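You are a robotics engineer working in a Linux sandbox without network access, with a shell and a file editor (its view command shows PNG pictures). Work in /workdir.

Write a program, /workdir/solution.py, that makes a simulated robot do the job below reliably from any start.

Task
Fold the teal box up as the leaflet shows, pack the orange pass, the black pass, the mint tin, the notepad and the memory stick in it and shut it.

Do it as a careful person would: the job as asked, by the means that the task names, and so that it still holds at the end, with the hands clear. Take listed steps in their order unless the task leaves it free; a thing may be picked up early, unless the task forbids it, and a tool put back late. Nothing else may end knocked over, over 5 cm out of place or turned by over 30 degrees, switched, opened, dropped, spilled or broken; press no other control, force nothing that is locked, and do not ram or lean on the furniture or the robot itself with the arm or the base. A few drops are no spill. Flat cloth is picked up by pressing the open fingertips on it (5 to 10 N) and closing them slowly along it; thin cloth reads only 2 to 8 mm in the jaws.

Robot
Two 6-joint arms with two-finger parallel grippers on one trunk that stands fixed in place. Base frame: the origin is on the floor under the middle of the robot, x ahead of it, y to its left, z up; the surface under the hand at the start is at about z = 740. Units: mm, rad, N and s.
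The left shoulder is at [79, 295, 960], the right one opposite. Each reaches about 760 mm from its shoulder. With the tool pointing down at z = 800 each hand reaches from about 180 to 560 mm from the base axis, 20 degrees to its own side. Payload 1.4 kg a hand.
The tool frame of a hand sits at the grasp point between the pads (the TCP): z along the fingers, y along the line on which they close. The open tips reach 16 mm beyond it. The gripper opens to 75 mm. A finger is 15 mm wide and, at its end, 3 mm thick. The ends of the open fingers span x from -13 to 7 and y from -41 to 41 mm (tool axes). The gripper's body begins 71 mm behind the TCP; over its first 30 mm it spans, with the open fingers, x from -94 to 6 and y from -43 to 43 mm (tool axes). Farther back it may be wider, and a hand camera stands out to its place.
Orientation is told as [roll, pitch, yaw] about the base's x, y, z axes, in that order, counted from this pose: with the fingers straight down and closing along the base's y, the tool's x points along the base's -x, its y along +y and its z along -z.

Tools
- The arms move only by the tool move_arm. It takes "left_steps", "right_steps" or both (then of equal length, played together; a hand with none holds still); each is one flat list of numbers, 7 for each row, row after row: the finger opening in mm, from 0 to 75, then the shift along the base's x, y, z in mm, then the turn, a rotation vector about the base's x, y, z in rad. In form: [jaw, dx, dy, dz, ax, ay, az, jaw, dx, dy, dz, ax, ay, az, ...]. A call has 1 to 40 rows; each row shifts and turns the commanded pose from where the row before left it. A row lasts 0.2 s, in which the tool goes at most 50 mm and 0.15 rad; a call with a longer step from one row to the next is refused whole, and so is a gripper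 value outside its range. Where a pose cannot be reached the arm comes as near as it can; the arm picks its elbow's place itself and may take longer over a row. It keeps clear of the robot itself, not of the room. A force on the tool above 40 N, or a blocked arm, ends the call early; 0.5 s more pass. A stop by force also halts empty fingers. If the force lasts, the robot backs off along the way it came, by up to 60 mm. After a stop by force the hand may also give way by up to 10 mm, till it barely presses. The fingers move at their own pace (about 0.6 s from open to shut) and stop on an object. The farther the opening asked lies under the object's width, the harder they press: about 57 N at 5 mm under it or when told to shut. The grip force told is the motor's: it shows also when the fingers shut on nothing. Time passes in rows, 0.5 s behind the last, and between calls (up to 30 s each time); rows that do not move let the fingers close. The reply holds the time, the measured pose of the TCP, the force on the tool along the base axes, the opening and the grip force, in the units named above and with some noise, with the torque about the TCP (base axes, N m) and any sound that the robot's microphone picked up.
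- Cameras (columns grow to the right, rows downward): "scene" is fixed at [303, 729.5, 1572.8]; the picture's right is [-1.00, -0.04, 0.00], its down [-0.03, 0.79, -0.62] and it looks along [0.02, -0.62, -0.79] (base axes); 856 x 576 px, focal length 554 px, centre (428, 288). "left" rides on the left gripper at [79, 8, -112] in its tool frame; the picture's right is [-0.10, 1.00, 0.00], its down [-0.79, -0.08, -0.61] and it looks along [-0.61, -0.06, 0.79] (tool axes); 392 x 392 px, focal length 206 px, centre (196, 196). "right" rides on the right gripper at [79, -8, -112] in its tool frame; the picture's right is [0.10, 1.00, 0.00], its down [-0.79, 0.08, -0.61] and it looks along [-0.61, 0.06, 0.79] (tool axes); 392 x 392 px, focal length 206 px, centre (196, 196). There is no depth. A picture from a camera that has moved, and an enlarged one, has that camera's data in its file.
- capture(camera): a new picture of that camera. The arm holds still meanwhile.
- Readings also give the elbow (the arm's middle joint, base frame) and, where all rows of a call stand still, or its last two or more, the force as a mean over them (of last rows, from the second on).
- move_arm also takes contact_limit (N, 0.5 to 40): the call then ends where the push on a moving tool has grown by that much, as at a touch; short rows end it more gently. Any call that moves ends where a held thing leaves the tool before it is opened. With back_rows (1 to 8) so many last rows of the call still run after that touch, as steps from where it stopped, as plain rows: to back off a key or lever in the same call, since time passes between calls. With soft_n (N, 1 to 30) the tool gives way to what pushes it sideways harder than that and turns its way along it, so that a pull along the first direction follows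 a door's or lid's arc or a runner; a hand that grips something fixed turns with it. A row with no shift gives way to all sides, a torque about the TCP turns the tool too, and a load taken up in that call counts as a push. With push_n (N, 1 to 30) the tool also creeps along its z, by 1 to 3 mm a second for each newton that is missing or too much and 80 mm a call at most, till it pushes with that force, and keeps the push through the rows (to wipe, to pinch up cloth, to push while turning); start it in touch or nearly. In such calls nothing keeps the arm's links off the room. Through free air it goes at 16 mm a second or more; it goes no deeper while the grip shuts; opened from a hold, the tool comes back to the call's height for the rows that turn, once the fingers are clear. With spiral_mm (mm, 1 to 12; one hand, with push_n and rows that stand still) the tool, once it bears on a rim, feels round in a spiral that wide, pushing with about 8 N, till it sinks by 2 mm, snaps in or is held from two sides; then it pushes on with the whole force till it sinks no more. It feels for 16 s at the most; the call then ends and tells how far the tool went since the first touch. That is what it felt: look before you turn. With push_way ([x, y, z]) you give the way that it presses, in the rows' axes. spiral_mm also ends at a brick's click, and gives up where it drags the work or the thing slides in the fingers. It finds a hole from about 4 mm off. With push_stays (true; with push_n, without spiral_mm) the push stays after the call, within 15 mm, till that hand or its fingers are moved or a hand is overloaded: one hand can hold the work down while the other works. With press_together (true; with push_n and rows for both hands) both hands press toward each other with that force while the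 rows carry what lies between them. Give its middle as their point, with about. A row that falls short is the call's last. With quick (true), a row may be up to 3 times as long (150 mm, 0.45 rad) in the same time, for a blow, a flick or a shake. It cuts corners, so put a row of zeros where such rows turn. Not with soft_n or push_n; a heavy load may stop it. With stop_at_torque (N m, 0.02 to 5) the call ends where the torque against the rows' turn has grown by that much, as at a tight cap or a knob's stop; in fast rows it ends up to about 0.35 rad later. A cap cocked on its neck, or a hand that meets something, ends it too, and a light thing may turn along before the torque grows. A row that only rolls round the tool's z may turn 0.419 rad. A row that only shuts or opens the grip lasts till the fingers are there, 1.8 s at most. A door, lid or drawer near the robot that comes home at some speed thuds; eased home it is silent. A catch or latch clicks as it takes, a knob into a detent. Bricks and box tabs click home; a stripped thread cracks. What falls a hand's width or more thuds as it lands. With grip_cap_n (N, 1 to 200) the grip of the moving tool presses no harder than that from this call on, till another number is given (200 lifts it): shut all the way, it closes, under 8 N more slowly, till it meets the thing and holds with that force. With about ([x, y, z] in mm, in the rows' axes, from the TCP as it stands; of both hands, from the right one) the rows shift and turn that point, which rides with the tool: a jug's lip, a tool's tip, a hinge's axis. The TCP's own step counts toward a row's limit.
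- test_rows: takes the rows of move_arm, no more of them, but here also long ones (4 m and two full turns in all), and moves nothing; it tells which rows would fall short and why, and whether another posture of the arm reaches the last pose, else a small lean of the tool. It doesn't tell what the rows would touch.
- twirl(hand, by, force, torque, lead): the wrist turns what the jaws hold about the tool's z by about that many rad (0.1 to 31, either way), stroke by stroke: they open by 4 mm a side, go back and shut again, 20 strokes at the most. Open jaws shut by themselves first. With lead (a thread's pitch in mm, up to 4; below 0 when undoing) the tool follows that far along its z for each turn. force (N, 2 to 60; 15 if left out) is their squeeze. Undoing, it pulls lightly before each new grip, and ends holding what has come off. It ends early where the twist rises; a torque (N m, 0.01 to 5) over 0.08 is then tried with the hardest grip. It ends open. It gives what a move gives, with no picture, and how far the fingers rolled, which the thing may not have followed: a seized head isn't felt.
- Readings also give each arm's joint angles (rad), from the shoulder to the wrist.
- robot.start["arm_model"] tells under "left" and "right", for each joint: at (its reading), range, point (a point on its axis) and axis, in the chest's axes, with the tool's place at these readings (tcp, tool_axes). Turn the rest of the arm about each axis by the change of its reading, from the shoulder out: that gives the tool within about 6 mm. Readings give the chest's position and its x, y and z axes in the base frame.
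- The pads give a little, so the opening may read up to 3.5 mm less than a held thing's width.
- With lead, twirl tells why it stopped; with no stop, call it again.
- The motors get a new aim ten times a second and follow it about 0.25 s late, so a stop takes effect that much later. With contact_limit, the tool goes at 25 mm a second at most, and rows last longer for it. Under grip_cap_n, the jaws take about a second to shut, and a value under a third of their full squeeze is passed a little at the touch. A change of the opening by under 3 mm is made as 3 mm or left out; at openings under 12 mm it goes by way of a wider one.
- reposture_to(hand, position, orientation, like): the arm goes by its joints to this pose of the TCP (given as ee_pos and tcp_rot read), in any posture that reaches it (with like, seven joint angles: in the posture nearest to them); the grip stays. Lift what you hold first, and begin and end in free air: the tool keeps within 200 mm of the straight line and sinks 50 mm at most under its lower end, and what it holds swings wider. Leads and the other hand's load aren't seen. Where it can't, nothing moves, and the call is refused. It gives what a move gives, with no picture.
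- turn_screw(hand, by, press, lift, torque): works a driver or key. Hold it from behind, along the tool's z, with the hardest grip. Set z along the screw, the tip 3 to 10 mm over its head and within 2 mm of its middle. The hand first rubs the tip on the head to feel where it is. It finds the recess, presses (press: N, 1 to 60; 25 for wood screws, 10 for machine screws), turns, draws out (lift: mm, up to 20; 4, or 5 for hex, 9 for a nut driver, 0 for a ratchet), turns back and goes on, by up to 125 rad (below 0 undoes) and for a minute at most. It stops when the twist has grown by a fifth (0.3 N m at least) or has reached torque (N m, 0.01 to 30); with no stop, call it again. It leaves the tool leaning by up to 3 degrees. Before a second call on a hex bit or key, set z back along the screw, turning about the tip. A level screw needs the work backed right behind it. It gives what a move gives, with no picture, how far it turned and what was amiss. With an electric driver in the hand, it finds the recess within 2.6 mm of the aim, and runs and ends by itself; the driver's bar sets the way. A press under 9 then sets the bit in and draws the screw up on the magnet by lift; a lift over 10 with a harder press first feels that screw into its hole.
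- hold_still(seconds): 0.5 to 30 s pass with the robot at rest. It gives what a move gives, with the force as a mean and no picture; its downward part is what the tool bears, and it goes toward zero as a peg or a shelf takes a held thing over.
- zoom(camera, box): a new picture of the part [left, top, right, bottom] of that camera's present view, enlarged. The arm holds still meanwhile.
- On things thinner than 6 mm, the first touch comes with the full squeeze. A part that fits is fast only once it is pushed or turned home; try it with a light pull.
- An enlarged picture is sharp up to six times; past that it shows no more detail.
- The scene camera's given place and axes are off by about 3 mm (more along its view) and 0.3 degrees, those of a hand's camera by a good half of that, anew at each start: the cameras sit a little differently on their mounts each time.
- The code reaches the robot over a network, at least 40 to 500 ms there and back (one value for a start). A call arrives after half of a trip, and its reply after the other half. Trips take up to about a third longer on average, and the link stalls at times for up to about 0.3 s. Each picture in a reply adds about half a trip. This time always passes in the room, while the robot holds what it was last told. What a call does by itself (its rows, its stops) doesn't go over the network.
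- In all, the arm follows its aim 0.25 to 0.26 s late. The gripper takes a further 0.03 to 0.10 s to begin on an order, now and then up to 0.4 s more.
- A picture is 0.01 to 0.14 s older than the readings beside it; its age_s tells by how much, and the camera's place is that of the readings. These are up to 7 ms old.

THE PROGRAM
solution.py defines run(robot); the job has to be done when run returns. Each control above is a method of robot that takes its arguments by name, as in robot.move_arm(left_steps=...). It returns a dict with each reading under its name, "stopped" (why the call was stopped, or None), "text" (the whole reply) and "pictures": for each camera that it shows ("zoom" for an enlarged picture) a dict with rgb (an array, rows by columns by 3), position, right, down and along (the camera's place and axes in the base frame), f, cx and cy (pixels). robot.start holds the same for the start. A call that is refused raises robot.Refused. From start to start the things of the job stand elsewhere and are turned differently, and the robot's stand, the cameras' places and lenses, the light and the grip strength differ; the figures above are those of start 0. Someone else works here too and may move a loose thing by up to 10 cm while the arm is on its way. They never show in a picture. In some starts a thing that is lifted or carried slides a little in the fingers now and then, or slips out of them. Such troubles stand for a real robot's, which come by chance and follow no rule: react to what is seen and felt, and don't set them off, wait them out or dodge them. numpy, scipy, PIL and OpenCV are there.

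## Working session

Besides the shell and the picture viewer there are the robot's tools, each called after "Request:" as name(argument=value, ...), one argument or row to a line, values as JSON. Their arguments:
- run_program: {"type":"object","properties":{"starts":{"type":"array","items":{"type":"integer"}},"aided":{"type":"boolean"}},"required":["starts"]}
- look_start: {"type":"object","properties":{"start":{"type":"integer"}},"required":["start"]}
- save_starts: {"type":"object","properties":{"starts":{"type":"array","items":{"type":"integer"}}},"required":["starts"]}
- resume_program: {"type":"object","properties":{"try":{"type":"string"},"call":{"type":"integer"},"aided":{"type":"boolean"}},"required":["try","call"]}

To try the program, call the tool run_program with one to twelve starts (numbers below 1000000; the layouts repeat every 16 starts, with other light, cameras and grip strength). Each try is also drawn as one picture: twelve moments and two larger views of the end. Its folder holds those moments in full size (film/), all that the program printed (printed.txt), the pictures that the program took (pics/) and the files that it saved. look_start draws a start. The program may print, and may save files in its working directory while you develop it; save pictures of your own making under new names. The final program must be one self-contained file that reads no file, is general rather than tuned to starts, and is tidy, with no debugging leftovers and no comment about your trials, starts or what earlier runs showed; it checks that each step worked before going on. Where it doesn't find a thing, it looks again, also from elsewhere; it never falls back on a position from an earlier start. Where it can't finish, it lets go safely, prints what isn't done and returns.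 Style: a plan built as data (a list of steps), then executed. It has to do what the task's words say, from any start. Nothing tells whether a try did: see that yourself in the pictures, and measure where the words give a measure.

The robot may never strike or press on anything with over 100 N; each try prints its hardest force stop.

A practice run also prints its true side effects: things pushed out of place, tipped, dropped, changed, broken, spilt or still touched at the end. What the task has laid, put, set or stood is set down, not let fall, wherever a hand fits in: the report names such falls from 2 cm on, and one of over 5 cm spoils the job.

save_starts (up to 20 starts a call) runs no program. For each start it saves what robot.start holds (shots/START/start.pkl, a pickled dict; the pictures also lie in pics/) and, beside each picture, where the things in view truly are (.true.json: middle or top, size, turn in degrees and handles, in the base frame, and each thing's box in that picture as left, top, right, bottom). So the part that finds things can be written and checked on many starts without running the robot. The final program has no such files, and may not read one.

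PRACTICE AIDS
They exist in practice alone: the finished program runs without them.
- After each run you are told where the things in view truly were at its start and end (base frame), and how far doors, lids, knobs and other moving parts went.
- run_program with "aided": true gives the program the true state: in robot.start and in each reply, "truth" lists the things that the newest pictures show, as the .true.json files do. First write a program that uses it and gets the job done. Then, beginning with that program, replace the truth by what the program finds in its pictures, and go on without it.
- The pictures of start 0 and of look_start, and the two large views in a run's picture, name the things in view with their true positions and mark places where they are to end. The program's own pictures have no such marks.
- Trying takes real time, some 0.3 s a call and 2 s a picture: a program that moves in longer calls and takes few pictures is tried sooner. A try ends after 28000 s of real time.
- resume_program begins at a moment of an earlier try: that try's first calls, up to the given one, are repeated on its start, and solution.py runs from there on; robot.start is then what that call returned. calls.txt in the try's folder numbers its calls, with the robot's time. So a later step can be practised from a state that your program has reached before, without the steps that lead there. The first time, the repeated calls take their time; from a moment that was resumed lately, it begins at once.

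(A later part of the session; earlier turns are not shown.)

View /tmp/a.png

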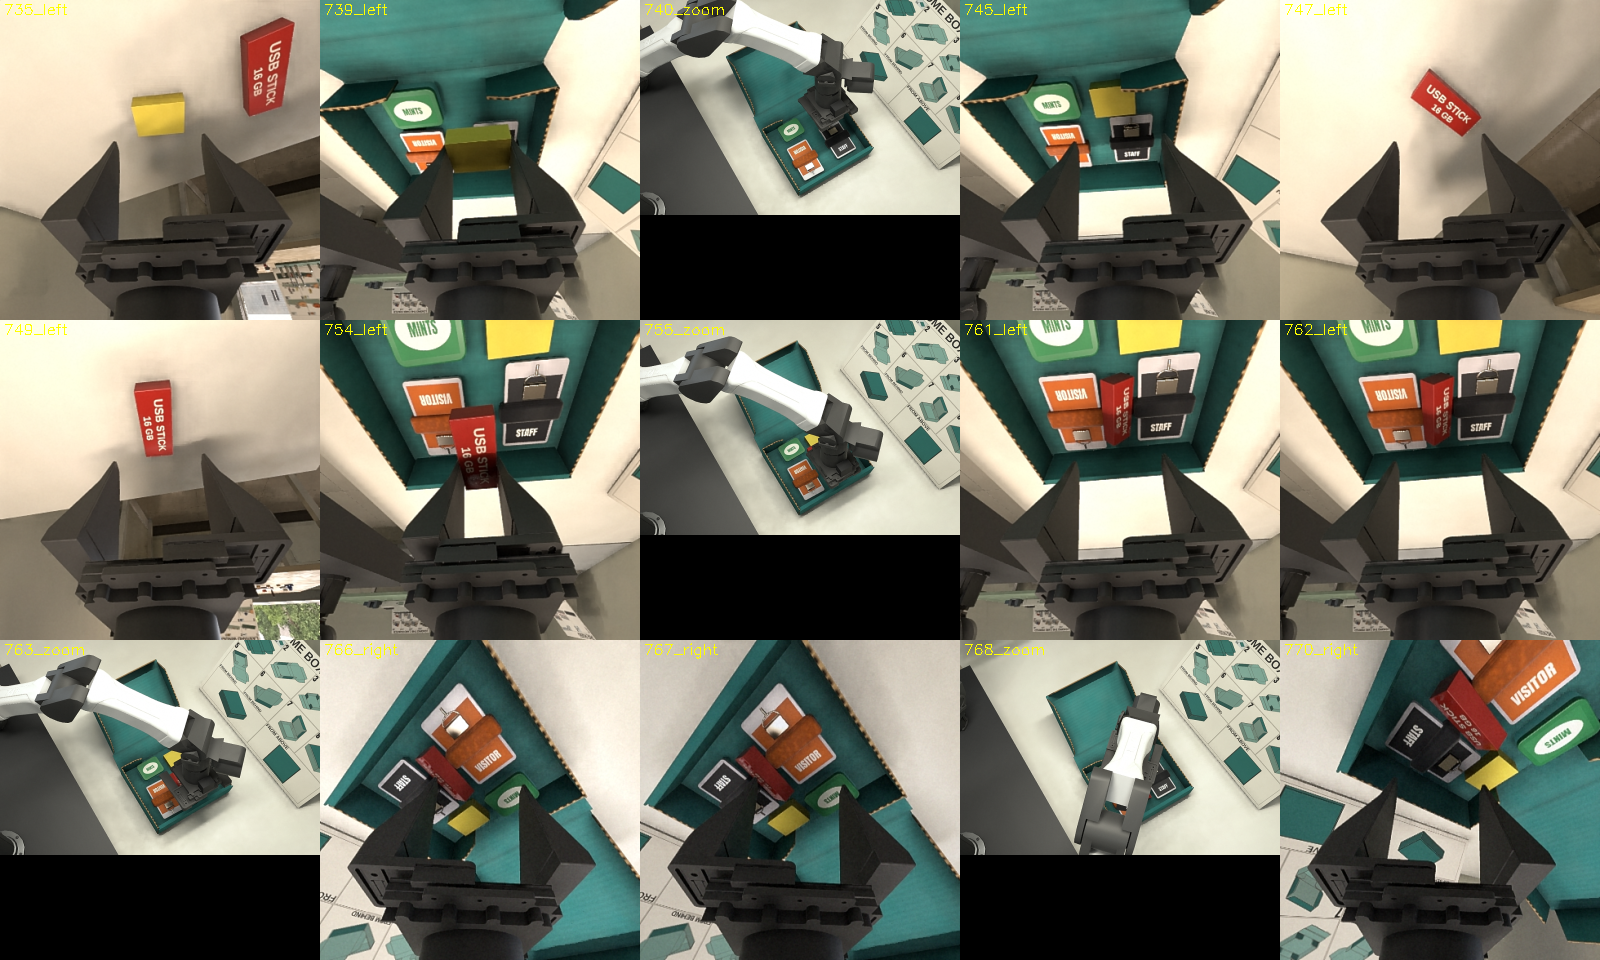

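```bash
cd /workdir/dev; cat ways.py room.py
```

```text
# ---------------------------------------------------------------- ways to work on the box

PALM = vec(-98, 0, -62)
NUDGE = 3.0


def leaning(crease, yaw, out, along):
    """The tool turned by yaw in a level crease's axes, its fingers swung outward and along the crease (degrees)."""
    return crease[:3, :3] @ rot((0, -np.radians(out), 0)) @ rot((np.radians(along), 0, 0)) @ tool(yaw)


def standing(point, r):
    """The pose in which the closed fingers stand on a point."""
    return at(point + UP * (16 * r[2, 2] - (FINGER_EDGES @ r[2]).min()), r)


def tiptoe(point, r):
    """The pose in which the lowest edge of the closed fingers stands on a point."""
    heights = FINGER_EDGES @ r[2]
    return at(point, r, np.average(FINGER_EDGES, 0, np.exp(2 * (heights.min() - heights))))


def touching(box, name, r, tip, way):
    """The pose in which the closed fingers, slid back along way from the place tip, just touch a panel."""
    edges = FINGER_EDGES @ r.T
    origin = tip - r[:, 2] * 16
    origin[2] = tip[2] - edges[:, 2].min()
    panel = inv(box.poses[name])
    d = panel[:3, :3] @ way
    t = (BOUNDS[NAMES.index(name)][:, None] - put(panel, origin + edges)) / np.where(np.abs(d) < 1e-6, 1e-6, d)
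    enter, leave = t.min(0).max(1), t.max(0).min(1)
    return pose(origin + way * (leave[enter < leave].max() if (enter < leave).any() else 0), r)


def presses(panel, spots, boxes, force, drag=0.0):
    """Ways to press the closed fingers on spots of a flat panel while the box goes through some states."""
    strokes = []
    for yaw, lean in grid(range(0, 360, 45), [(0, 0)] + grid((18, 34), range(0, 360, 45))):
        upright = standing(CARD * UP, tool(yaw, *lean))
        for spot in spots:
            poses = [box.frame @ pose((*spot, 0)) @ upright for box in boxes]
            ways = [FREE] + [unit(b[:3, 3] - a[:3, 3]) for a, b in zip(poses, poses[1:])]
            points = [Point(p, drag * way - force * UP, 8, box) for p, way, box in zip(poses, ways, boxes)]
            strokes.append(Stroke(0, [panel], lean[0] / 400, (*spot, yaw, *lean), come=[points[0].hover()], press=points))
    return Ways(strokes)


def floor_holds(before, after, force=14, spots=grid((-72, -25, 25, 72), (-55, 0, 55))):
    return presses("floor", spots, [before, after], force)


def wall_holds(box, name):
    """Ways to hold a side between the jaws."""
    strokes = []
    for how in grid((-90, 90), (-32, -16, 0, 16, 32), (-70, -50, 50, 70)):
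        yaw, tilt, along = how
        grip = Point(at(put(box.poses[name], (26, along, 0)), leaning(box.creases[name], yaw, box.angles[name] - 90, tilt)), -6 * UP, 10, box)
        strokes.append(Stroke(26, [name], abs(tilt) / 400, how, come=[grip.hover(80)], press=[grip]))
    return Ways(strokes)


class Straddle:
    """Open fingers over a short panel: one stands on its parent, back from the crease, the other moves the panel."""

    def __init__(self, box, name, yaw, lean, along):
        self.box, self.name, self.yaw, self.lean, self.along = box, name, yaw, lean, along
        self.names = FRONT[1:] if name == "wall top" else (name,)
        self.length = sum(LENGTH[name] for name in self.names)
        self.angle = max(sum(box.angles[name] for name in self.names), 0)
        self.span = self.length * np.cos(np.radians(self.angle))

    def point(self, back, swing, width, angle=None, press=21.0, thrust=0.0, squeeze=0.0, rock=0.0):
        crease = self.box.creases[self.name]
        r = leaning(crease, self.yaw, swing, self.lean + rock)
        heel = vec(-np.clip(20 * r[2, 0] * np.cos(np.radians(swing)), -6, 6), -np.sign(r[:, 1] @ crease[:3, 0]) * (width / 2 + 3), 16)
        state = self.box if angle is None else self.box.folded(dict.fromkeys(self.names, angle / len(self.names)))
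        return Point(at(put(crease, (-back - 3, self.along, CARD / 2)), r, heel), -press * UP - thrust * crease[:3, 0], 8,
                     state, -crease[:3, 0], width - squeeze, heel)

    def land(self, back, width):
        return self.point(back, -1, width).landing()

    def meet(self, back, width):
        """Sets the outer fingertip on the table and draws it up against the panel's edge."""
        near, far = (self.point(back + more, -6, width, press=3, thrust=thrust) for more, thrust in ((-9, 0), (NUDGE, 2)))
        raised = pose(UP * ((width + 6) * np.sin(np.radians(6)) - CARD))
        near, far = (point.placed(raised)._replace(contact=point.contact * (1, -1, 1), pace=4) for point in (near, far))
        return near.landing() + [far]

    def pry(self, back, width, press=24):
        """Lifts the panel by the grip of one pad on its edge."""
        return [self.point(back, swing, width, self.angle + swing + 6, min(press, 32 - swing / 2), thrust=3, squeeze=9) for swing in range(0, 28, 3)]

    def rocking(self, back, width):
        """Lets the gripped edge walk up the pad."""
        return [self.point(back, -1, width, thrust=2, squeeze=10, rock=rock) for rock in (4, 8, 8, 0, -8, -8, 0, 8, 8, 0, -8, -8, 0, 0)]

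    def over(self, back, angle):
        """The point at which the moving finger has pushed the panel past upright to an angle."""
        a = np.radians(angle)
        arc = np.degrees(np.arctan2(0.65 * back * np.sin(a) - CARD * np.cos(a), back + 0.65 * back * np.cos(a)))
        swing = min(angle - 90, 30, arc if angle > 130 else 90)
        width = (CARD / 2 * (1 + np.cos(a)) + back * np.sin(a)) / np.sin(a - np.radians(swing))
        return self.point(back, swing, width, angle, squeeze=2)

    def release(self, back, swing, width, jaw):
        opening = [self.point(back, swing, w, press=16) for w in np.linspace(width, jaw, int(max(jaw - width, 0)) // 9 + 2)[1:]]
        return opening + opening[-1:] + opening[-1].lifting()


def pushing(box, name, peak, r, spot, count=8):
    """The points at which the closed fingers push a panel round, at a spot of it."""
    points = []
    for angle in np.r_[np.linspace(box.angles[name], peak - 8, count), peak]:
        state = box.folded({name: angle})
        way = state.poses[name][:3, 2]
        force = moment(box, name, angle) / spot[0] + ("side" in name) * np.interp(angle, (135, 150), (0, 11))
        points.append(Point(touching(state, name, r, put(state.poses[name], (*spot, 0)), -way), force * way, 6, state, way))
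    return points


def lid_point(box, r, along, back, lid, down):
    """The point at which the closed fingers hold the lid in a state, their tips some way under its end."""
    state = box.folded({"back wall": back, "lid": lid})
    plate = state.poses["lid"]
    normal = plate[:3, 2]
    if back + lid < 90:
        end = put(plate, (LENGTH["lid"], along, 0))
        tip, way = end - min(down, end[2] - TABLE - 12) * UP, state.frame[:3, 1]
    else:
        tip, way = put(plate, (LENGTH["lid"] - down, along, 0)), -normal
    return Point(touching(state, "lid", r, tip, way), normal, 10, state, normal)


def lid_path(box):
    """The back wall's angle, the lid's, and how far from the lid's end the fingertips are, as a finger pushes a straight lid over."""
    now = box.angles["back wall"], box.angles["lid"]
    steps = [(30, 0, 26), (50, 7, 32), (70, 10, 38), (88, 12, 42), (90, 28, 46), (90, 43, 52)]
    return [(*now, np.interp(sum(now), (10, 100), (26, 42)))] + [step for step in steps if step[0] + step[1] > sum(now) + 10]


def lid_pushes(box, steps, behind=50):
    """Ways to push the lid through some steps: a dislike, how, what gives the point for a step, and the points before and on the lid."""
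    crease = box.creases["back wall"]
    for how in grid((-90, 90), (32, 40), (-18, 0, 18), (-40, 0, 40)):
        yaw, lean, tilt, along = how
        point = functools.partial(lid_point, box, leaning(crease, yaw, -lean, tilt), along)
        swing = [point(*step) for step in steps]
        first, far = (swing[0].clear(back * crease[:3, 0]) for back in (20, behind))
        yield abs(tilt) / 100 + (lean - 32) / 100 + abs(along) / 500, how, point, [far.hover(115), far, first], swing


def grips(name):
    """Ways to take a thing: the tool's pose in the thing's axes, the width between the jaws, and a dislike."""
    length, breadth, _ = SIZES[name]
    # the jaws' yaw, where the fingertips go, the width, a dislike
    if "pass" in name:
        holds = [(0, (0, 0, 10), 21, 0)]
    elif "stick" in name:
        holds = [(0, (x, 0, 7), breadth, 0) for x in (-16, 16)]
    else:
        holds = [(0, (0, 0, 5), breadth, 0), (90, (0, 0, 5), length, 0.1)]
    options = []
    for (yaw, spot, width, dislike), flip, lean, tilt in grid(holds, (0, 180), range(-36, 37, 12), (0, -12, 12)):
        if tilt == 0 if abs(lean) < 30 else "pass" not in name:
            r = rot((0, 0, np.radians(yaw + flip))) @ rot((np.radians(tilt), 0, 0)) @ tool(0, lean)
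            options.append((standing(spot + UP * abs(r[2, 1]) * width / 3, r), width, dislike + abs(lean) / 150 + abs(tilt) / 50))
    return options


def carries(box, name, start, goals, neighbours=(), hands=HANDS):
    """Ways to carry a thing from its frame to one of some others, each of them with a dislike."""
    strokes = []
    for (grip, width, dislike), (goal, worse) in grid(grips(name), goals):
        take, lay = (Point(frame @ grip, -2 * UP, 5, box) for frame in (start, goal))
        over = [point.hover(85 if frame[2, 3] > TABLE else 52) for point, frame in ((take, start), (lay, goal))]
        fingers = hand_balls(lay.pose, width + 7)[:FINGERS]
        room = min([6] + [(off_block(fingers, frame, size) - RADII[:FINGERS]).min() for other, frame in neighbours for size in blocks(other)])
        strokes.append(Stroke(width + 7, [name, "floor"], dislike + worse - room / 40, (width, goal), come=over[:1], take=[take], over=over[1:], lay=[lay]))
    return Ways(strokes, hands)


def drags(box, name, frame, heading, goals):
    """Ways to draw a thing along the table to one of some frames, with the closed fingers on its top."""
    strokes = []
    for (goal, dislike), yaw, lean, aside in grid(goals, range(0, 360, 90), (0, 15, 30, 40, 50, 60), (0, -70, 70)):
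        top = Point(tiptoe(put(frame, (0, 0, 18)), tool(heading + aside + yaw, lean, heading + aside)), -6 * UP, 6, box)
        shift = gap(frame, goal)[:3]
        end = top.clear(shift, 6)._replace(push=top.push + 3 * unit(shift))
        strokes.append(Stroke(0, [name], dislike + lean / 300 + abs(aside) / 700, (yaw, lean, aside), come=[top.hover()], press=[top, end]))
    return Ways(strokes)

# ---------------------------------------------------------------- keeping clear

SIZES = {"orange pass": (64, 94, 15), "black pass": (64, 94, 15), "mint tin": (61, 47, 19), "notepad": (51, 38, 18),
         "memory stick": (70, 30, 18), "leaflet": (6, 440, 320)}
FINGER_BALLS = np.array([(x, z, r) for z, r, xs in ((13, 2.5, (-3, 3)), (3, 3, (-11, -4, 3)), (-10, 5, (-23, -10, 2)),
                         (-25, 8, (-36, -18, 0)), (-42, 11, (-55, -30, -4)), (-55, 14, (-88, -62, -35, -7))) for x in xs])
HAND_BALLS = np.array([(x, y, -74, 17) for x in (-81, -43, -5) for y in (-52, -18, 18, 52)]
                      + [(-44.5, 0, z, 32) for z in (-105, -140, -175)] + [(-85, 0, -100, 14)]
                      + [(x, 0, -125, 9) for x in (0, 25, 50)] + [(84, 0, -122, 24)])
FINGERS = 2 * len(FINGER_BALLS)
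BALLS = np.array([(x, side * r, z) for side in (1, -1) for x, z, r in FINGER_BALLS] + list(HAND_BALLS[:, :3]))
OPENING = np.outer(np.sign(BALLS[:, 1]) * (np.arange(len(BALLS)) < FINGERS), (0, 0.5, 0))
RADII = np.r_[FINGER_BALLS[:, 2], FINGER_BALLS[:, 2], HAND_BALLS[:, 3], 46, 42, [36] * 5, 48]
AMPLE = np.where(RADII < 10, 6.0, 14.0)
OUTERMOST = FINGERS + np.array([0, 3, 8, 11, 12, 14, 19, 20, 21])
# The closed fingers' edges: x and half thickness at each z of the tool.
_Z = np.arange(16, -56, -2.0)
FINGER_EDGES = np.array([(x, side * np.interp(-z, (-16, 0, 15, 40, 55), (3, 6, 12, 22, 30)), z) for z in _Z for side in (-1, 1)
                         for x in (6.5, -np.interp(-z, (-16, 0, 20, 40, 55), (6, 18, 38, 60, 100)))])


def posture(arm, poses):
    """For true poses: the joint angles, how far they lie inside their ranges, and the elbow, wrist joint and wrist."""
    r = poses[..., :3, :3]
    wrist = poses[..., :3, 3] - r @ vec(44.1, 0, 166.3)
    d = wrist - vec(60, 300 * arm.side, 960) - arm.errors[6:9]
    bearing = np.arctan2(d[..., 1], d[..., 0])
    out = np.stack([np.cos(bearing), np.sin(bearing), 0 * bearing], -1)
    across = (np.cross((0, 0, 1), out)[..., None, :] @ r)[..., 0, :]
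    pitch = np.arctan2((out * r[..., 2]).sum(-1), r[..., 2, 2]) % (2 * np.pi)
    x, z = np.hypot(d[..., 0], d[..., 1]) - 20 - 74 * np.sin(pitch), d[..., 2] - 74 * np.cos(pitch)
    fold = (x ** 2 + z ** 2 - 264 ** 2 - 252.2 ** 2) / (2 * 264 * 252.2)
    bend = np.arccos(np.clip(fold, -1, 1))
    upper = np.arctan2(x, z) - np.arctan2(252.2 * np.sin(bend), 264 + 252.2 * np.cos(bend))
    q = np.stack([-arm.side * bearing, upper, bend + 0.24, pitch - upper - bend - 0.24,
                  np.pi / 2 + arm.side * np.arcsin(across[..., 2]), -arm.side * np.arctan2(across[..., 0], across[..., 1])], -1)
    low, high = arm.chain.range.T
    inside = np.minimum(q - arm.errors[:6] - low, high - q + arm.errors[:6]).min(-1)
    inside = np.minimum(inside, np.where(fold < 1, bend - 0.45, 0.55 - fold))
    along = lambda angle: out * np.sin(angle)[..., None] + vec(0, 0, 1) * np.cos(angle)[..., None]
    joint = wrist - 74 * along(pitch)
    return q, inside, (joint - 252.2 * along(upper + bend), joint, wrist, along(pitch + np.pi / 2))


def hand_balls(poses, jaws):
    """The middles of balls that fill the hand."""
    local = BALLS + np.asarray(jaws, float)[..., None, None] * OPENING
    return poses[..., None, :3, 3] + local @ np.swapaxes(poses[..., :3, :3], -1, -2)


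def balls(arm, poses, jaws):
    """The same for the hand and the forearm, and how far the joints lie inside their ranges."""
    _, inside, (elbow, joint, wrist, normal) = posture(arm, poses)
    links = [wrist - 45 * normal] + [joint + (elbow - joint) * k / 6 for k in range(7)]
    return np.concatenate([hand_balls(poses, jaws), np.stack(links, -2)], -2), inside


def ordered(arm, poses, pushes, jaws):
    """The balls where the controller takes the hand to be: it sees the command, which lies beyond a pushing hand."""
    q = posture(arm, poses)[0] - arm.errors[:6]
    return balls(arm, arm.chain.forward(q + arm.effort(q, pushes) / Arm.STIFFNESS)[0], jaws)


def apart(a, b, some=slice(None)):
    """For each pose of one hand's balls and each of the other's, the least gap between them."""
    radii = RADII[some]
    gaps = cdist(a[..., some, :].reshape(-1, 3), b[..., some, :].reshape(-1, 3))
    gaps = gaps.reshape(len(gaps) // len(radii), len(radii), -1, len(radii))
    return ((gaps - radii[:, None, None]).min(1) - radii).min(-1)


def off_stand(centres):
    """The gaps between a hand's balls and the robot's stand."""
    x, z = np.maximum(centres[..., 0] - 140, 0), np.maximum(centres[..., 2] - 880, 0)
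    return np.sqrt(x * x + z * z) - 18 - RADII[:centres.shape[-2]]


def off_block(points, frame, size):
    """The distances of points from a block that stands on a frame."""
    beyond = np.maximum(np.abs(put(inv(frame), points) - (0, 0, size[2] / 2)) - np.divide(size, 2), 0)
    return np.sqrt(dot(beyond, beyond))


def blocks(name):
    """The sizes of blocks that make up a thing."""
    return [(58, 94, 11.5), (68, 21, 17)] if "pass" in name else [SIZES[name]]


def footprint(name, frame):
    """Points all over a thing's underside."""
    return put(frame, np.array(grid(*[np.linspace(-0.5, 0.5, int(size / 25) + 2) for size in SIZES[name][:2]], [0])) * SIZES[name])


def box_room(centres, box, touched=()):
    """The room that the box leaves a hand: 1 is ample, below 0 they touch. Touched names what its fingers are meant to meet."""
    count = centres.shape[-2]
    gaps = box.distances(centres) - RADII[:count, None]
    gaps[..., :len(BALLS) if "palm" in touched else FINGERS, [name in touched for name in NAMES]] = np.inf
    return (gaps.min(-1) / AMPLE[:count]).min(-1)


class Room:
    """The box, the other things, those laid in it, and the least x and the span of y at which there is sure to be table."""

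    def __init__(self, box):
        self.box = box
        self.edge, self.span = 0.0, (0.0, 0.0)
        self.things, self.laid = {}, set()

    def safe(self, frame):
        """How far the box's weight bears behind the table's edge."""
        return min(frame[0, 3], put(frame, (0, 100, 0))[0]) - self.edge

    def in_the_way(self, boxes, margin=14):
        """The loose things that the box would come near in any of these states."""
        return [name for name, frame in self.things.items() if name != "leaflet" and frame[2, 3] == TABLE
                and min(box.distances(footprint(name, frame)).min() for box in boxes) < margin]

    def score(self, centres, inside, touched=()):
        """The room that all but the box leaves a hand."""
        x, y, z = np.moveaxis(centres, -1, 0)
        shoulder = np.sqrt((x - 60) ** 2 + (np.abs(y) - 300) ** 2 + np.maximum(np.abs(z - 950) - 50, 0) ** 2) - 55
        gaps = np.where(RADII < 6 * bool(touched), 99, z - TABLE)
        for name in self.things.keys() - set(touched):
            near = x > 480 if name == "leaflet" else z < TABLE + 65
            gaps[near] = np.minimum(gaps[near], off_block(centres[near], self.things[name], SIZES[name]))
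        room = np.minimum(np.minimum(off_stand(centres) / 25, (shoulder - RADII) / 45), (gaps - RADII) / AMPLE)
        return np.minimum(room.min(-1), inside / 0.3)
```

```bash
cd /workdir/dev; cat moves.py box.py
```

```text
# ---------------------------------------------------------------- choosing and making moves

OTHER = dict(zip(HANDS, HANDS[::-1]))
# back, aside and up, and how far the shoulder lifts the whole arm (rad)
DETOURS = [(0, 0, 0, 0), (0, 0, 50, 0), (40, 0, 100, 0), (0, 90, 40, 0), (40, 90, 110, 0), (60, 0, 170, 0), (50, 180, 90, 0),
           (80, 120, 190, 0), (0, 0, 20, 0.3), (0, 0, 30, 0.4)]


class Trouble(Exception):
    """A step can't go on as planned."""


class Stroke:
    """One way for a hand to do something, as named lists of points. How tells it from the others of its kind."""

    def __init__(self, jaw, touched, dislike, how, **parts):
        self.jaw, self.touched, self.dislike, self.how, self.parts = jaw, touched, dislike, how, parts
        self.points = sum(parts.values(), [])

    def placed(self, hand, move):
        """The stroke as one hand makes it, moved from where it was planned."""
        stroke = copy.copy(self)
        vars(stroke).update({part: [point.placed(move) for point in points] for part, points in self.parts.items()}, hand=hand, move=move)
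        return stroke


class Ways:
    """The strokes of one kind for which the box leaves room."""

    def __init__(self, strokes, hands=HANDS):
        points = [point for stroke in strokes for point in stroke.points]
        poses, pushes = np.array([point.pose for point in points]), np.array([point.push for point in points])
        jaws = np.array([point.jaw or stroke.jaw for stroke in strokes for point in stroke.points])
        room, kinds = np.zeros(len(points)), {}
        for k, kind in enumerate((point.box, tuple(stroke.touched)) for stroke in strokes for point in stroke.points):
            kinds.setdefault(kind, []).append(k)
        for kind, numbers in kinds.items():
            for some in np.array_split(numbers, len(numbers) // 100 + 1):
                room[some] = box_room(hand_balls(poses[some], jaws[some]), *kind)
        room = room.reshape(len(strokes), -1).min(1)
        dislikes = np.array([stroke.dislike for stroke in strokes]) - 0.6 * np.minimum(room, 1)
        self.hands, self.touched = hands, list(strokes[0].touched)
        self.strokes = list(itertools.compress(strokes, room > 0))
        self.poses, self.pushes, self.jaws = (a.reshape(len(strokes), -1, *a.shape[1:])[room > 0] for a in (poses, pushes, jaws))
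        self.dislikes = (dislikes - dislikes.min())[room > 0]


def resting_place(arm, eye):
    """The pose aside from the work at which an arm hides least of the table from an eye."""
    def hidden(place):
        misses = np.linalg.norm(np.cross((balls(arm, place, 75)[0] - eye)[:, None], rays), axis=-1)
        return round((misses < RADII[:, None]).any(0).mean(), 1)

    rays = unit(vec(*grid(range(200, 650, 30), range(-350, 351, 30), [TABLE])) - eye)
    aside = pose((260, 470 * arm.side, 990), tool(0))
    return min((turn(vec(60, 300 * arm.side, 0), UP, swing * arm.side) @ aside for swing in (0, 0.35, 0.7)), key=hidden)


class Hands:
    """Picks among ways to do a thing the one with the most room, and takes the hands there."""

    def __init__(self, body, room):
        self.body, self.room, self.arm = body, room, body.arm
        self.park = {hand: resting_place(arm, body.robot.start["pictures"]["scene"]["position"]) for hand, arm in self.arm.items()}

    def borne(self, poses, pushes):
        """The room between fingers that press down and the table's edge."""
        return np.where(pushes[..., 2] < -7, poses[..., 0, :3] @ TIP + poses[..., 0, 3] - self.room.edge, np.inf) / 15

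    def hope(self, ways, move):
        """About what the best score may be at the most."""
        some = slice(None, None, len(ways.strokes) // 150 + 1)
        poses = move @ ways.poses[some, 1::max(ways.poses.shape[1] // 5, 1)]
        room = np.min([off_stand(hand_balls(poses, 0)).min((1, 2)) / 25, self.borne(move @ ways.poses[some], ways.pushes[some]).min(1)], 0, initial=1)
        reach = np.max([posture(self.arm[hand], poses)[1].min(1) / 0.3 for hand in ways.hands], 0)
        return (np.minimum(room, reach) - ways.dislikes[some]).max(initial=-1)

    def rate(self, hand, ways, move, ignored):
        """The strokes that leave a hand room, the best first: their numbers, that room, their true and their ordered balls."""
        arm, poses = self.arm[hand], move @ ways.poses
        k = np.flatnonzero(posture(arm, poses)[1].min(1) > 0)
        poses, pushes = poses[k], ways.pushes[k] @ move[:3, :3].T
        centres, inside = balls(arm, poses, ways.jaws[k])
        told, told_inside = ordered(arm, poses, pushes, ways.jaws[k])
        room = np.min([self.room.score(centres, inside, ways.touched + ignored), told_inside / 0.1,
                       off_stand(told).min(-1) / 12, self.borne(poses, pushes)], (0, 2), initial=1)
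        order = [i for i in np.argsort(ways.dislikes[k] - room, kind="stable") if room[i] > 0]
        return k[order], room[order], centres[order], told[order]

    def best(self, works, holds, move, ignored=()):
        """The score of the best stroke, or pair of strokes for the two hands, and the strokes."""
        best = (-1.0, [])
        for hand in works.hands:
            rated = list(zip(*self.rate(hand, works, move, list(ignored))))[:24]
            if holds and rated:
                numbers, rooms, others, others_told = self.rate(OTHER[hand], holds, move, list(ignored))
            for k, room, centres, told in rated:
                if room - works.dislikes[k] <= best[0]:
                    break
                if not holds:
                    best = (room - works.dislikes[k], [(works.strokes[k], hand)])
                    continue
                if not len(numbers):
                    break
                dislikes = works.dislikes[k] + holds.dislikes[numbers]
                hopes = np.min([rooms, apart(told[1::2], others_told[:, -1], OUTERMOST).min(0) / 20 - 1], 0, initial=room) - dislikes
                for j in np.argsort(-hopes, kind="stable")[:12]:
                    if hopes[j] <= best[0]:
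                        break
                    between_them = min(apart(centres, others[j, -1]).min() / 40, apart(told, others_told[j, -1]).min() / 20 - 1,
                                       apart(told[0], others_told[j, 0]).min() / 15 - 1)
                    score = min(hopes[j], between_them - dislikes[j])
                    if between_them > 0 and score > best[0]:
                        best = (score, [(works.strokes[k], hand), (holds.strokes[numbers[j]], OTHER[hand])])
        return best[0], [stroke.placed(hand, move) for stroke, hand in best[1]]

    def route(self, hand, start, goal, jaw, other, load=None, ignored=()):
        """The score of the best way from one pose to another, past the other hand's balls, and the way. A load is points of the tool."""
        arm, room = self.arm[hand], self.room
        ends = posture(arm, np.array([start, goal]))[0]
        count = int(max(np.abs(ends[1] - ends[0]).max() / 0.12, np.linalg.norm(gap(start, goal)[:3]) / 30)) + 1
        t = np.linspace(0, 1, count + 1)
        arch = np.minimum(1.3 * np.sin(np.pi * t), 1)[:, None]
        best = (-np.inf, None)
        for k, (back, aside, up, lift) in enumerate(DETOURS):
            share = np.sin(np.pi / 2 * t) ** 2 if lift else t
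            path = pose(arm.errors[6:9]) @ arm.chain.forward(ends[0] + share[:, None] * (ends[1] - ends[0]) - arch * (0, lift, 0, 0, 0, 0))[0]
            path[0], path[-1] = start, goal
            path[:, :3, 3] += arch * vec(-back, aside * arm.side, up)
            centres, inside = balls(arm, path, jaw)
            away = np.clip(np.minimum(*(np.linalg.norm(centres[:, 0] - end[0], axis=1) for end in centres[[0, -1]])) / 12, 1, 6)
            over_box = np.minimum(box_room(centres, room.box) / away, 1)
            if load is not None:
                over_box = np.minimum(over_box, [(room.box.distances(put(step, load)).min() - 9) / 20 for step in path])
            scores = np.min([room.score(centres, inside, ignored), over_box, apart(centres, other)[:, 0] / 25 - 0.8], 0)
            best = max(best, (0.7 * scores.min() + 0.3 * over_box.min() * (scores.min() > 0) - 0.03 * k, list(path[1:])), key=score_of)
            if all(along.min() > min(along[0], along[-1]) - 0.1 for along in (scores, over_box)):
                break
        return best

    def arrive(self, goals, jaws=None):
        """Takes the hands to these poses, one after the other, by way of their resting places where that is safer."""
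        jaws = {hand: arm.jaw for hand, arm in self.arm.items()} | (jaws or {})
        direct = [(hand, goal) for hand, goal in goals.items()
                  if distance(self.arm[hand].goal, goal) > 2 or jaws[hand] != self.arm[hand].jaw]
        plans = [direct, direct[::-1]] + [[(hand, self.park[hand])] + order for order in (direct, direct[::-1]) for hand, _ in direct]
        best = (-np.inf, None)
        for plan in plans:
            where, legs = {hand: arm.goal for hand, arm in self.arm.items()}, []
            for hand, goal in plan:
                other = OTHER[hand]
                blocking = balls(self.arm[other], where[other], max(jaws[other], self.arm[other].jaw))[0]
                legs.append((*self.route(hand, where[hand], goal, max(jaws[hand], self.arm[hand].jaw), blocking), hand))
                where[hand] = goal
            best = max(best, (min((leg[0] for leg in legs), default=1) - 0.05 * len(legs), legs), key=score_of)
            if best[0] > 0.5:
                break
        if best[0] < 0.2: say("route", round(best[0], 2))  # DEV
        for _, path, hand in best[1]:
            self.relax(hand, [Point(step, pace=48, jaw=jaws[hand]) for step in path], grip_cap_n=200)

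    def only(self, goals=None, jaws=None):
        """Takes some hands to these poses, and the others to their resting places."""
        self.arrive(self.park | (goals or {}), jaws)

    def together(self, paths, **options):
        stopped = self.body.move(paths, **options)
        if stopped:
            raise Trouble(f"an arm was stopped ({stopped})")

    def follow(self, hand, points, **options):
        self.together({hand: points}, **options)

    def relax(self, hand, points, **options):
        self.arm[hand].trim = np.zeros(6)
        self.follow(hand, points, **options)

    def lag(self, hand):
        arm = self.arm[hand]
        return put(arm.goal, TIP) - put(arm.now(), TIP)

    def trace(self, hand, point, within=np.inf):
        """Goes to a point, and makes up for what the fingertips fell short along its way."""
        for _ in range(5):
            self.follow(hand, [point])
            short = self.lag(hand) @ point.way
            if np.isfinite(within) and short < within:
                break
            self.arm[hand].trim[:3] += point.way * np.clip(0.8 * short, -5, 8)
            if short < within:
                break
        return short

    def retreat(self):
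        """Takes the pushes off, lets go and lifts both hands clear."""
        for hand, arm in sorted(self.arm.items(), key=lambda item: -item[1].push[2]):
            arm.trim = np.zeros(6)
            still = Point(arm.goal, jaw=min(arm.width + 12, 75) if arm.width > 1 else arm.jaw)
            self.body.move({hand: [still] * 4})
            self.body.move({hand: [still.hover(110)]})
        for hand in HANDS:
            self.body.anchor(hand)

# ---------------------------------------------------------------- the box

def _mirrored(half):
    return half + [(x, -y) for x, y in half[::-1]]


_SIDE = _mirrored([(0, 88.3), (52.5, 88.3)])
_EAR = [(0, 23.8), (59.4, 23.8), (59.4, -14), (39.2, -23.8), (0, -23.8)]
_WING = [(0, 80), (10, 77.7), (19.5, 71.7), (27, 62.7), (36, 47.2), (44.2, 32.2), (44.2, -61.5), (0, -78.5)]
_flip = lambda outline: [(x, -y) for x, y in outline[::-1]]
# Each panel: its parent, the middle of its crease and its heading in the parent's axes, and its outline in its own
# axes (x away from the crease, z toward the inside of the box).
PANELS = {
    "floor": (None, (0, 0), 0, _mirrored([(-106.6, 91.6), (106.6, 91.6)])),
    "left side": ("floor", (-106.6, 0), 180, _SIDE),
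    "right side": ("floor", (106.6, 0), 0, _SIDE),
    "left front ear": ("left side", (26.7, 88.3), 90, _EAR),
    "right front ear": ("right side", (26.7, -88.3), -90, _flip(_EAR)),
    "left back ear": ("left side", (26.7, -88.3), -90, _flip(_EAR)),
    "right back ear": ("right side", (26.7, 88.3), 90, _EAR),
    "front wall": ("floor", (0, -91.6), -90, _mirrored([(0, 108), (53.4, 108)])),
    "wall top": ("front wall", (53.4, 0), 0, _mirrored([(0, 103.5), (6.7, 103.5)])),
    "inner wall": ("wall top", (6.7, 0), 0, _mirrored([(0, 103.5), (50.3, 100.3)])),
    "back wall": ("floor", (0, 91.7), 90, _mirrored([(0, 108), (52.8, 108)])),
    "lid": ("back wall", (52.8, 0), 0, _mirrored([(0, 102), (173.2, 102)])),
    "left lid wing": ("lid", (86.7, 102), 90, _WING),
    "right lid wing": ("lid", (86.7, -102), -90, _flip(_WING)),
    "lid flap": ("lid", (173.2, 0), 0, _mirrored([(0, 97.3), (43.8, 85.2)])),
}
NAMES = list(PANELS)
BOUNDS = np.array([[[*np.min(p[3], 0), -CARD / 2], [*np.max(p[3], 0), CARD / 2]] for p in PANELS.values()])
LENGTH = dict(zip(NAMES, BOUNDS[:, 1, 0]))
CORNERS = np.array([np.resize([(x, y, z) for x, y in panel[3] for z in (-1, 1)], (16, 3)) for panel in PANELS.values()])
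HOME = flat_pose(0, 0, 0)
FRONT = ("front wall", "wall top", "inner wall")
LID = ("back wall", "lid", "lid flap", "left lid wing", "right lid wing")
LATCHED = dict.fromkeys(("front wall", "left side", "right side", "left front ear", "right front ear"), 89.5) | {"wall top": 80, "inner wall": 100}


class Box:
    """Where the box stands, and how far each crease is folded (degrees)."""

    def __init__(self, frame, angles=None):
        self.frame = frame
        self.angles = dict.fromkeys(NAMES, 0.0) | (angles or {})
        self.creases, self.poses = {}, {}
        for name, (parent, (x, y), heading, _) in PANELS.items():
            base = self.poses[parent] if parent else frame @ pose((0, 0, CARD / 2))
            self.creases[name] = base @ pose((x, y, 0), rot((0, 0, np.radians(heading))))
            self.poses[name] = self.creases[name] @ pose(r=rot((0, -np.radians(self.angles[name]), 0)))
        self.stack = np.array(list(self.poses.values()))
        self.known = {}

    def folded(self, angles):
        angles = self.angles | angles
        key = tuple(angles.values())
            self.known[key] = Box(self.frame, angles)

    @property
    def latched(self):
        return self.angles["wall top"] + self.angles["inner wall"] > 175

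    def local(self, points):
        """Each point in each panel's axes."""
        r = self.stack[:, :3, :3]
        return (points @ np.hstack(r)).reshape(*points.shape[:-1], -1, 3) - np.einsum("pj,pjk->pk", self.stack[:, :3, 3], r)

    def corners(self):
        return CORNERS @ np.swapaxes(self.stack[:, :3, :3], 1, 2) + self.stack[:, None, :3, 3]

    def distances(self, points):
        """From each point to each panel."""
        beyond = np.maximum(np.abs(self.local(points) - BOUNDS.mean(1)) - np.ptp(BOUNDS, axis=1) / 2, 0)
        return np.sqrt(np.einsum("...k,...k", beyond, beyond))


def rest_after(peak):
    """The angle to which a crease springs back."""
    return np.interp(peak, (14, 130, 150, 170), (0, 69.5, 84, 92))


def moment(box, name, angle):
    """What it takes (N mm) to hold a crease at an angle."""
    low, high = BOUNDS[NAMES.index(name), :, 1]
    return 0.023 * (high - low) * (angle - max(box.angles[name], rest_after(angle)))


def sprung(box, loaded):
    """The box after a load is gone."""
    return box.folded({name: max(box.angles[name], rest_after(angle)) for name, angle in loaded.angles.items()})
```

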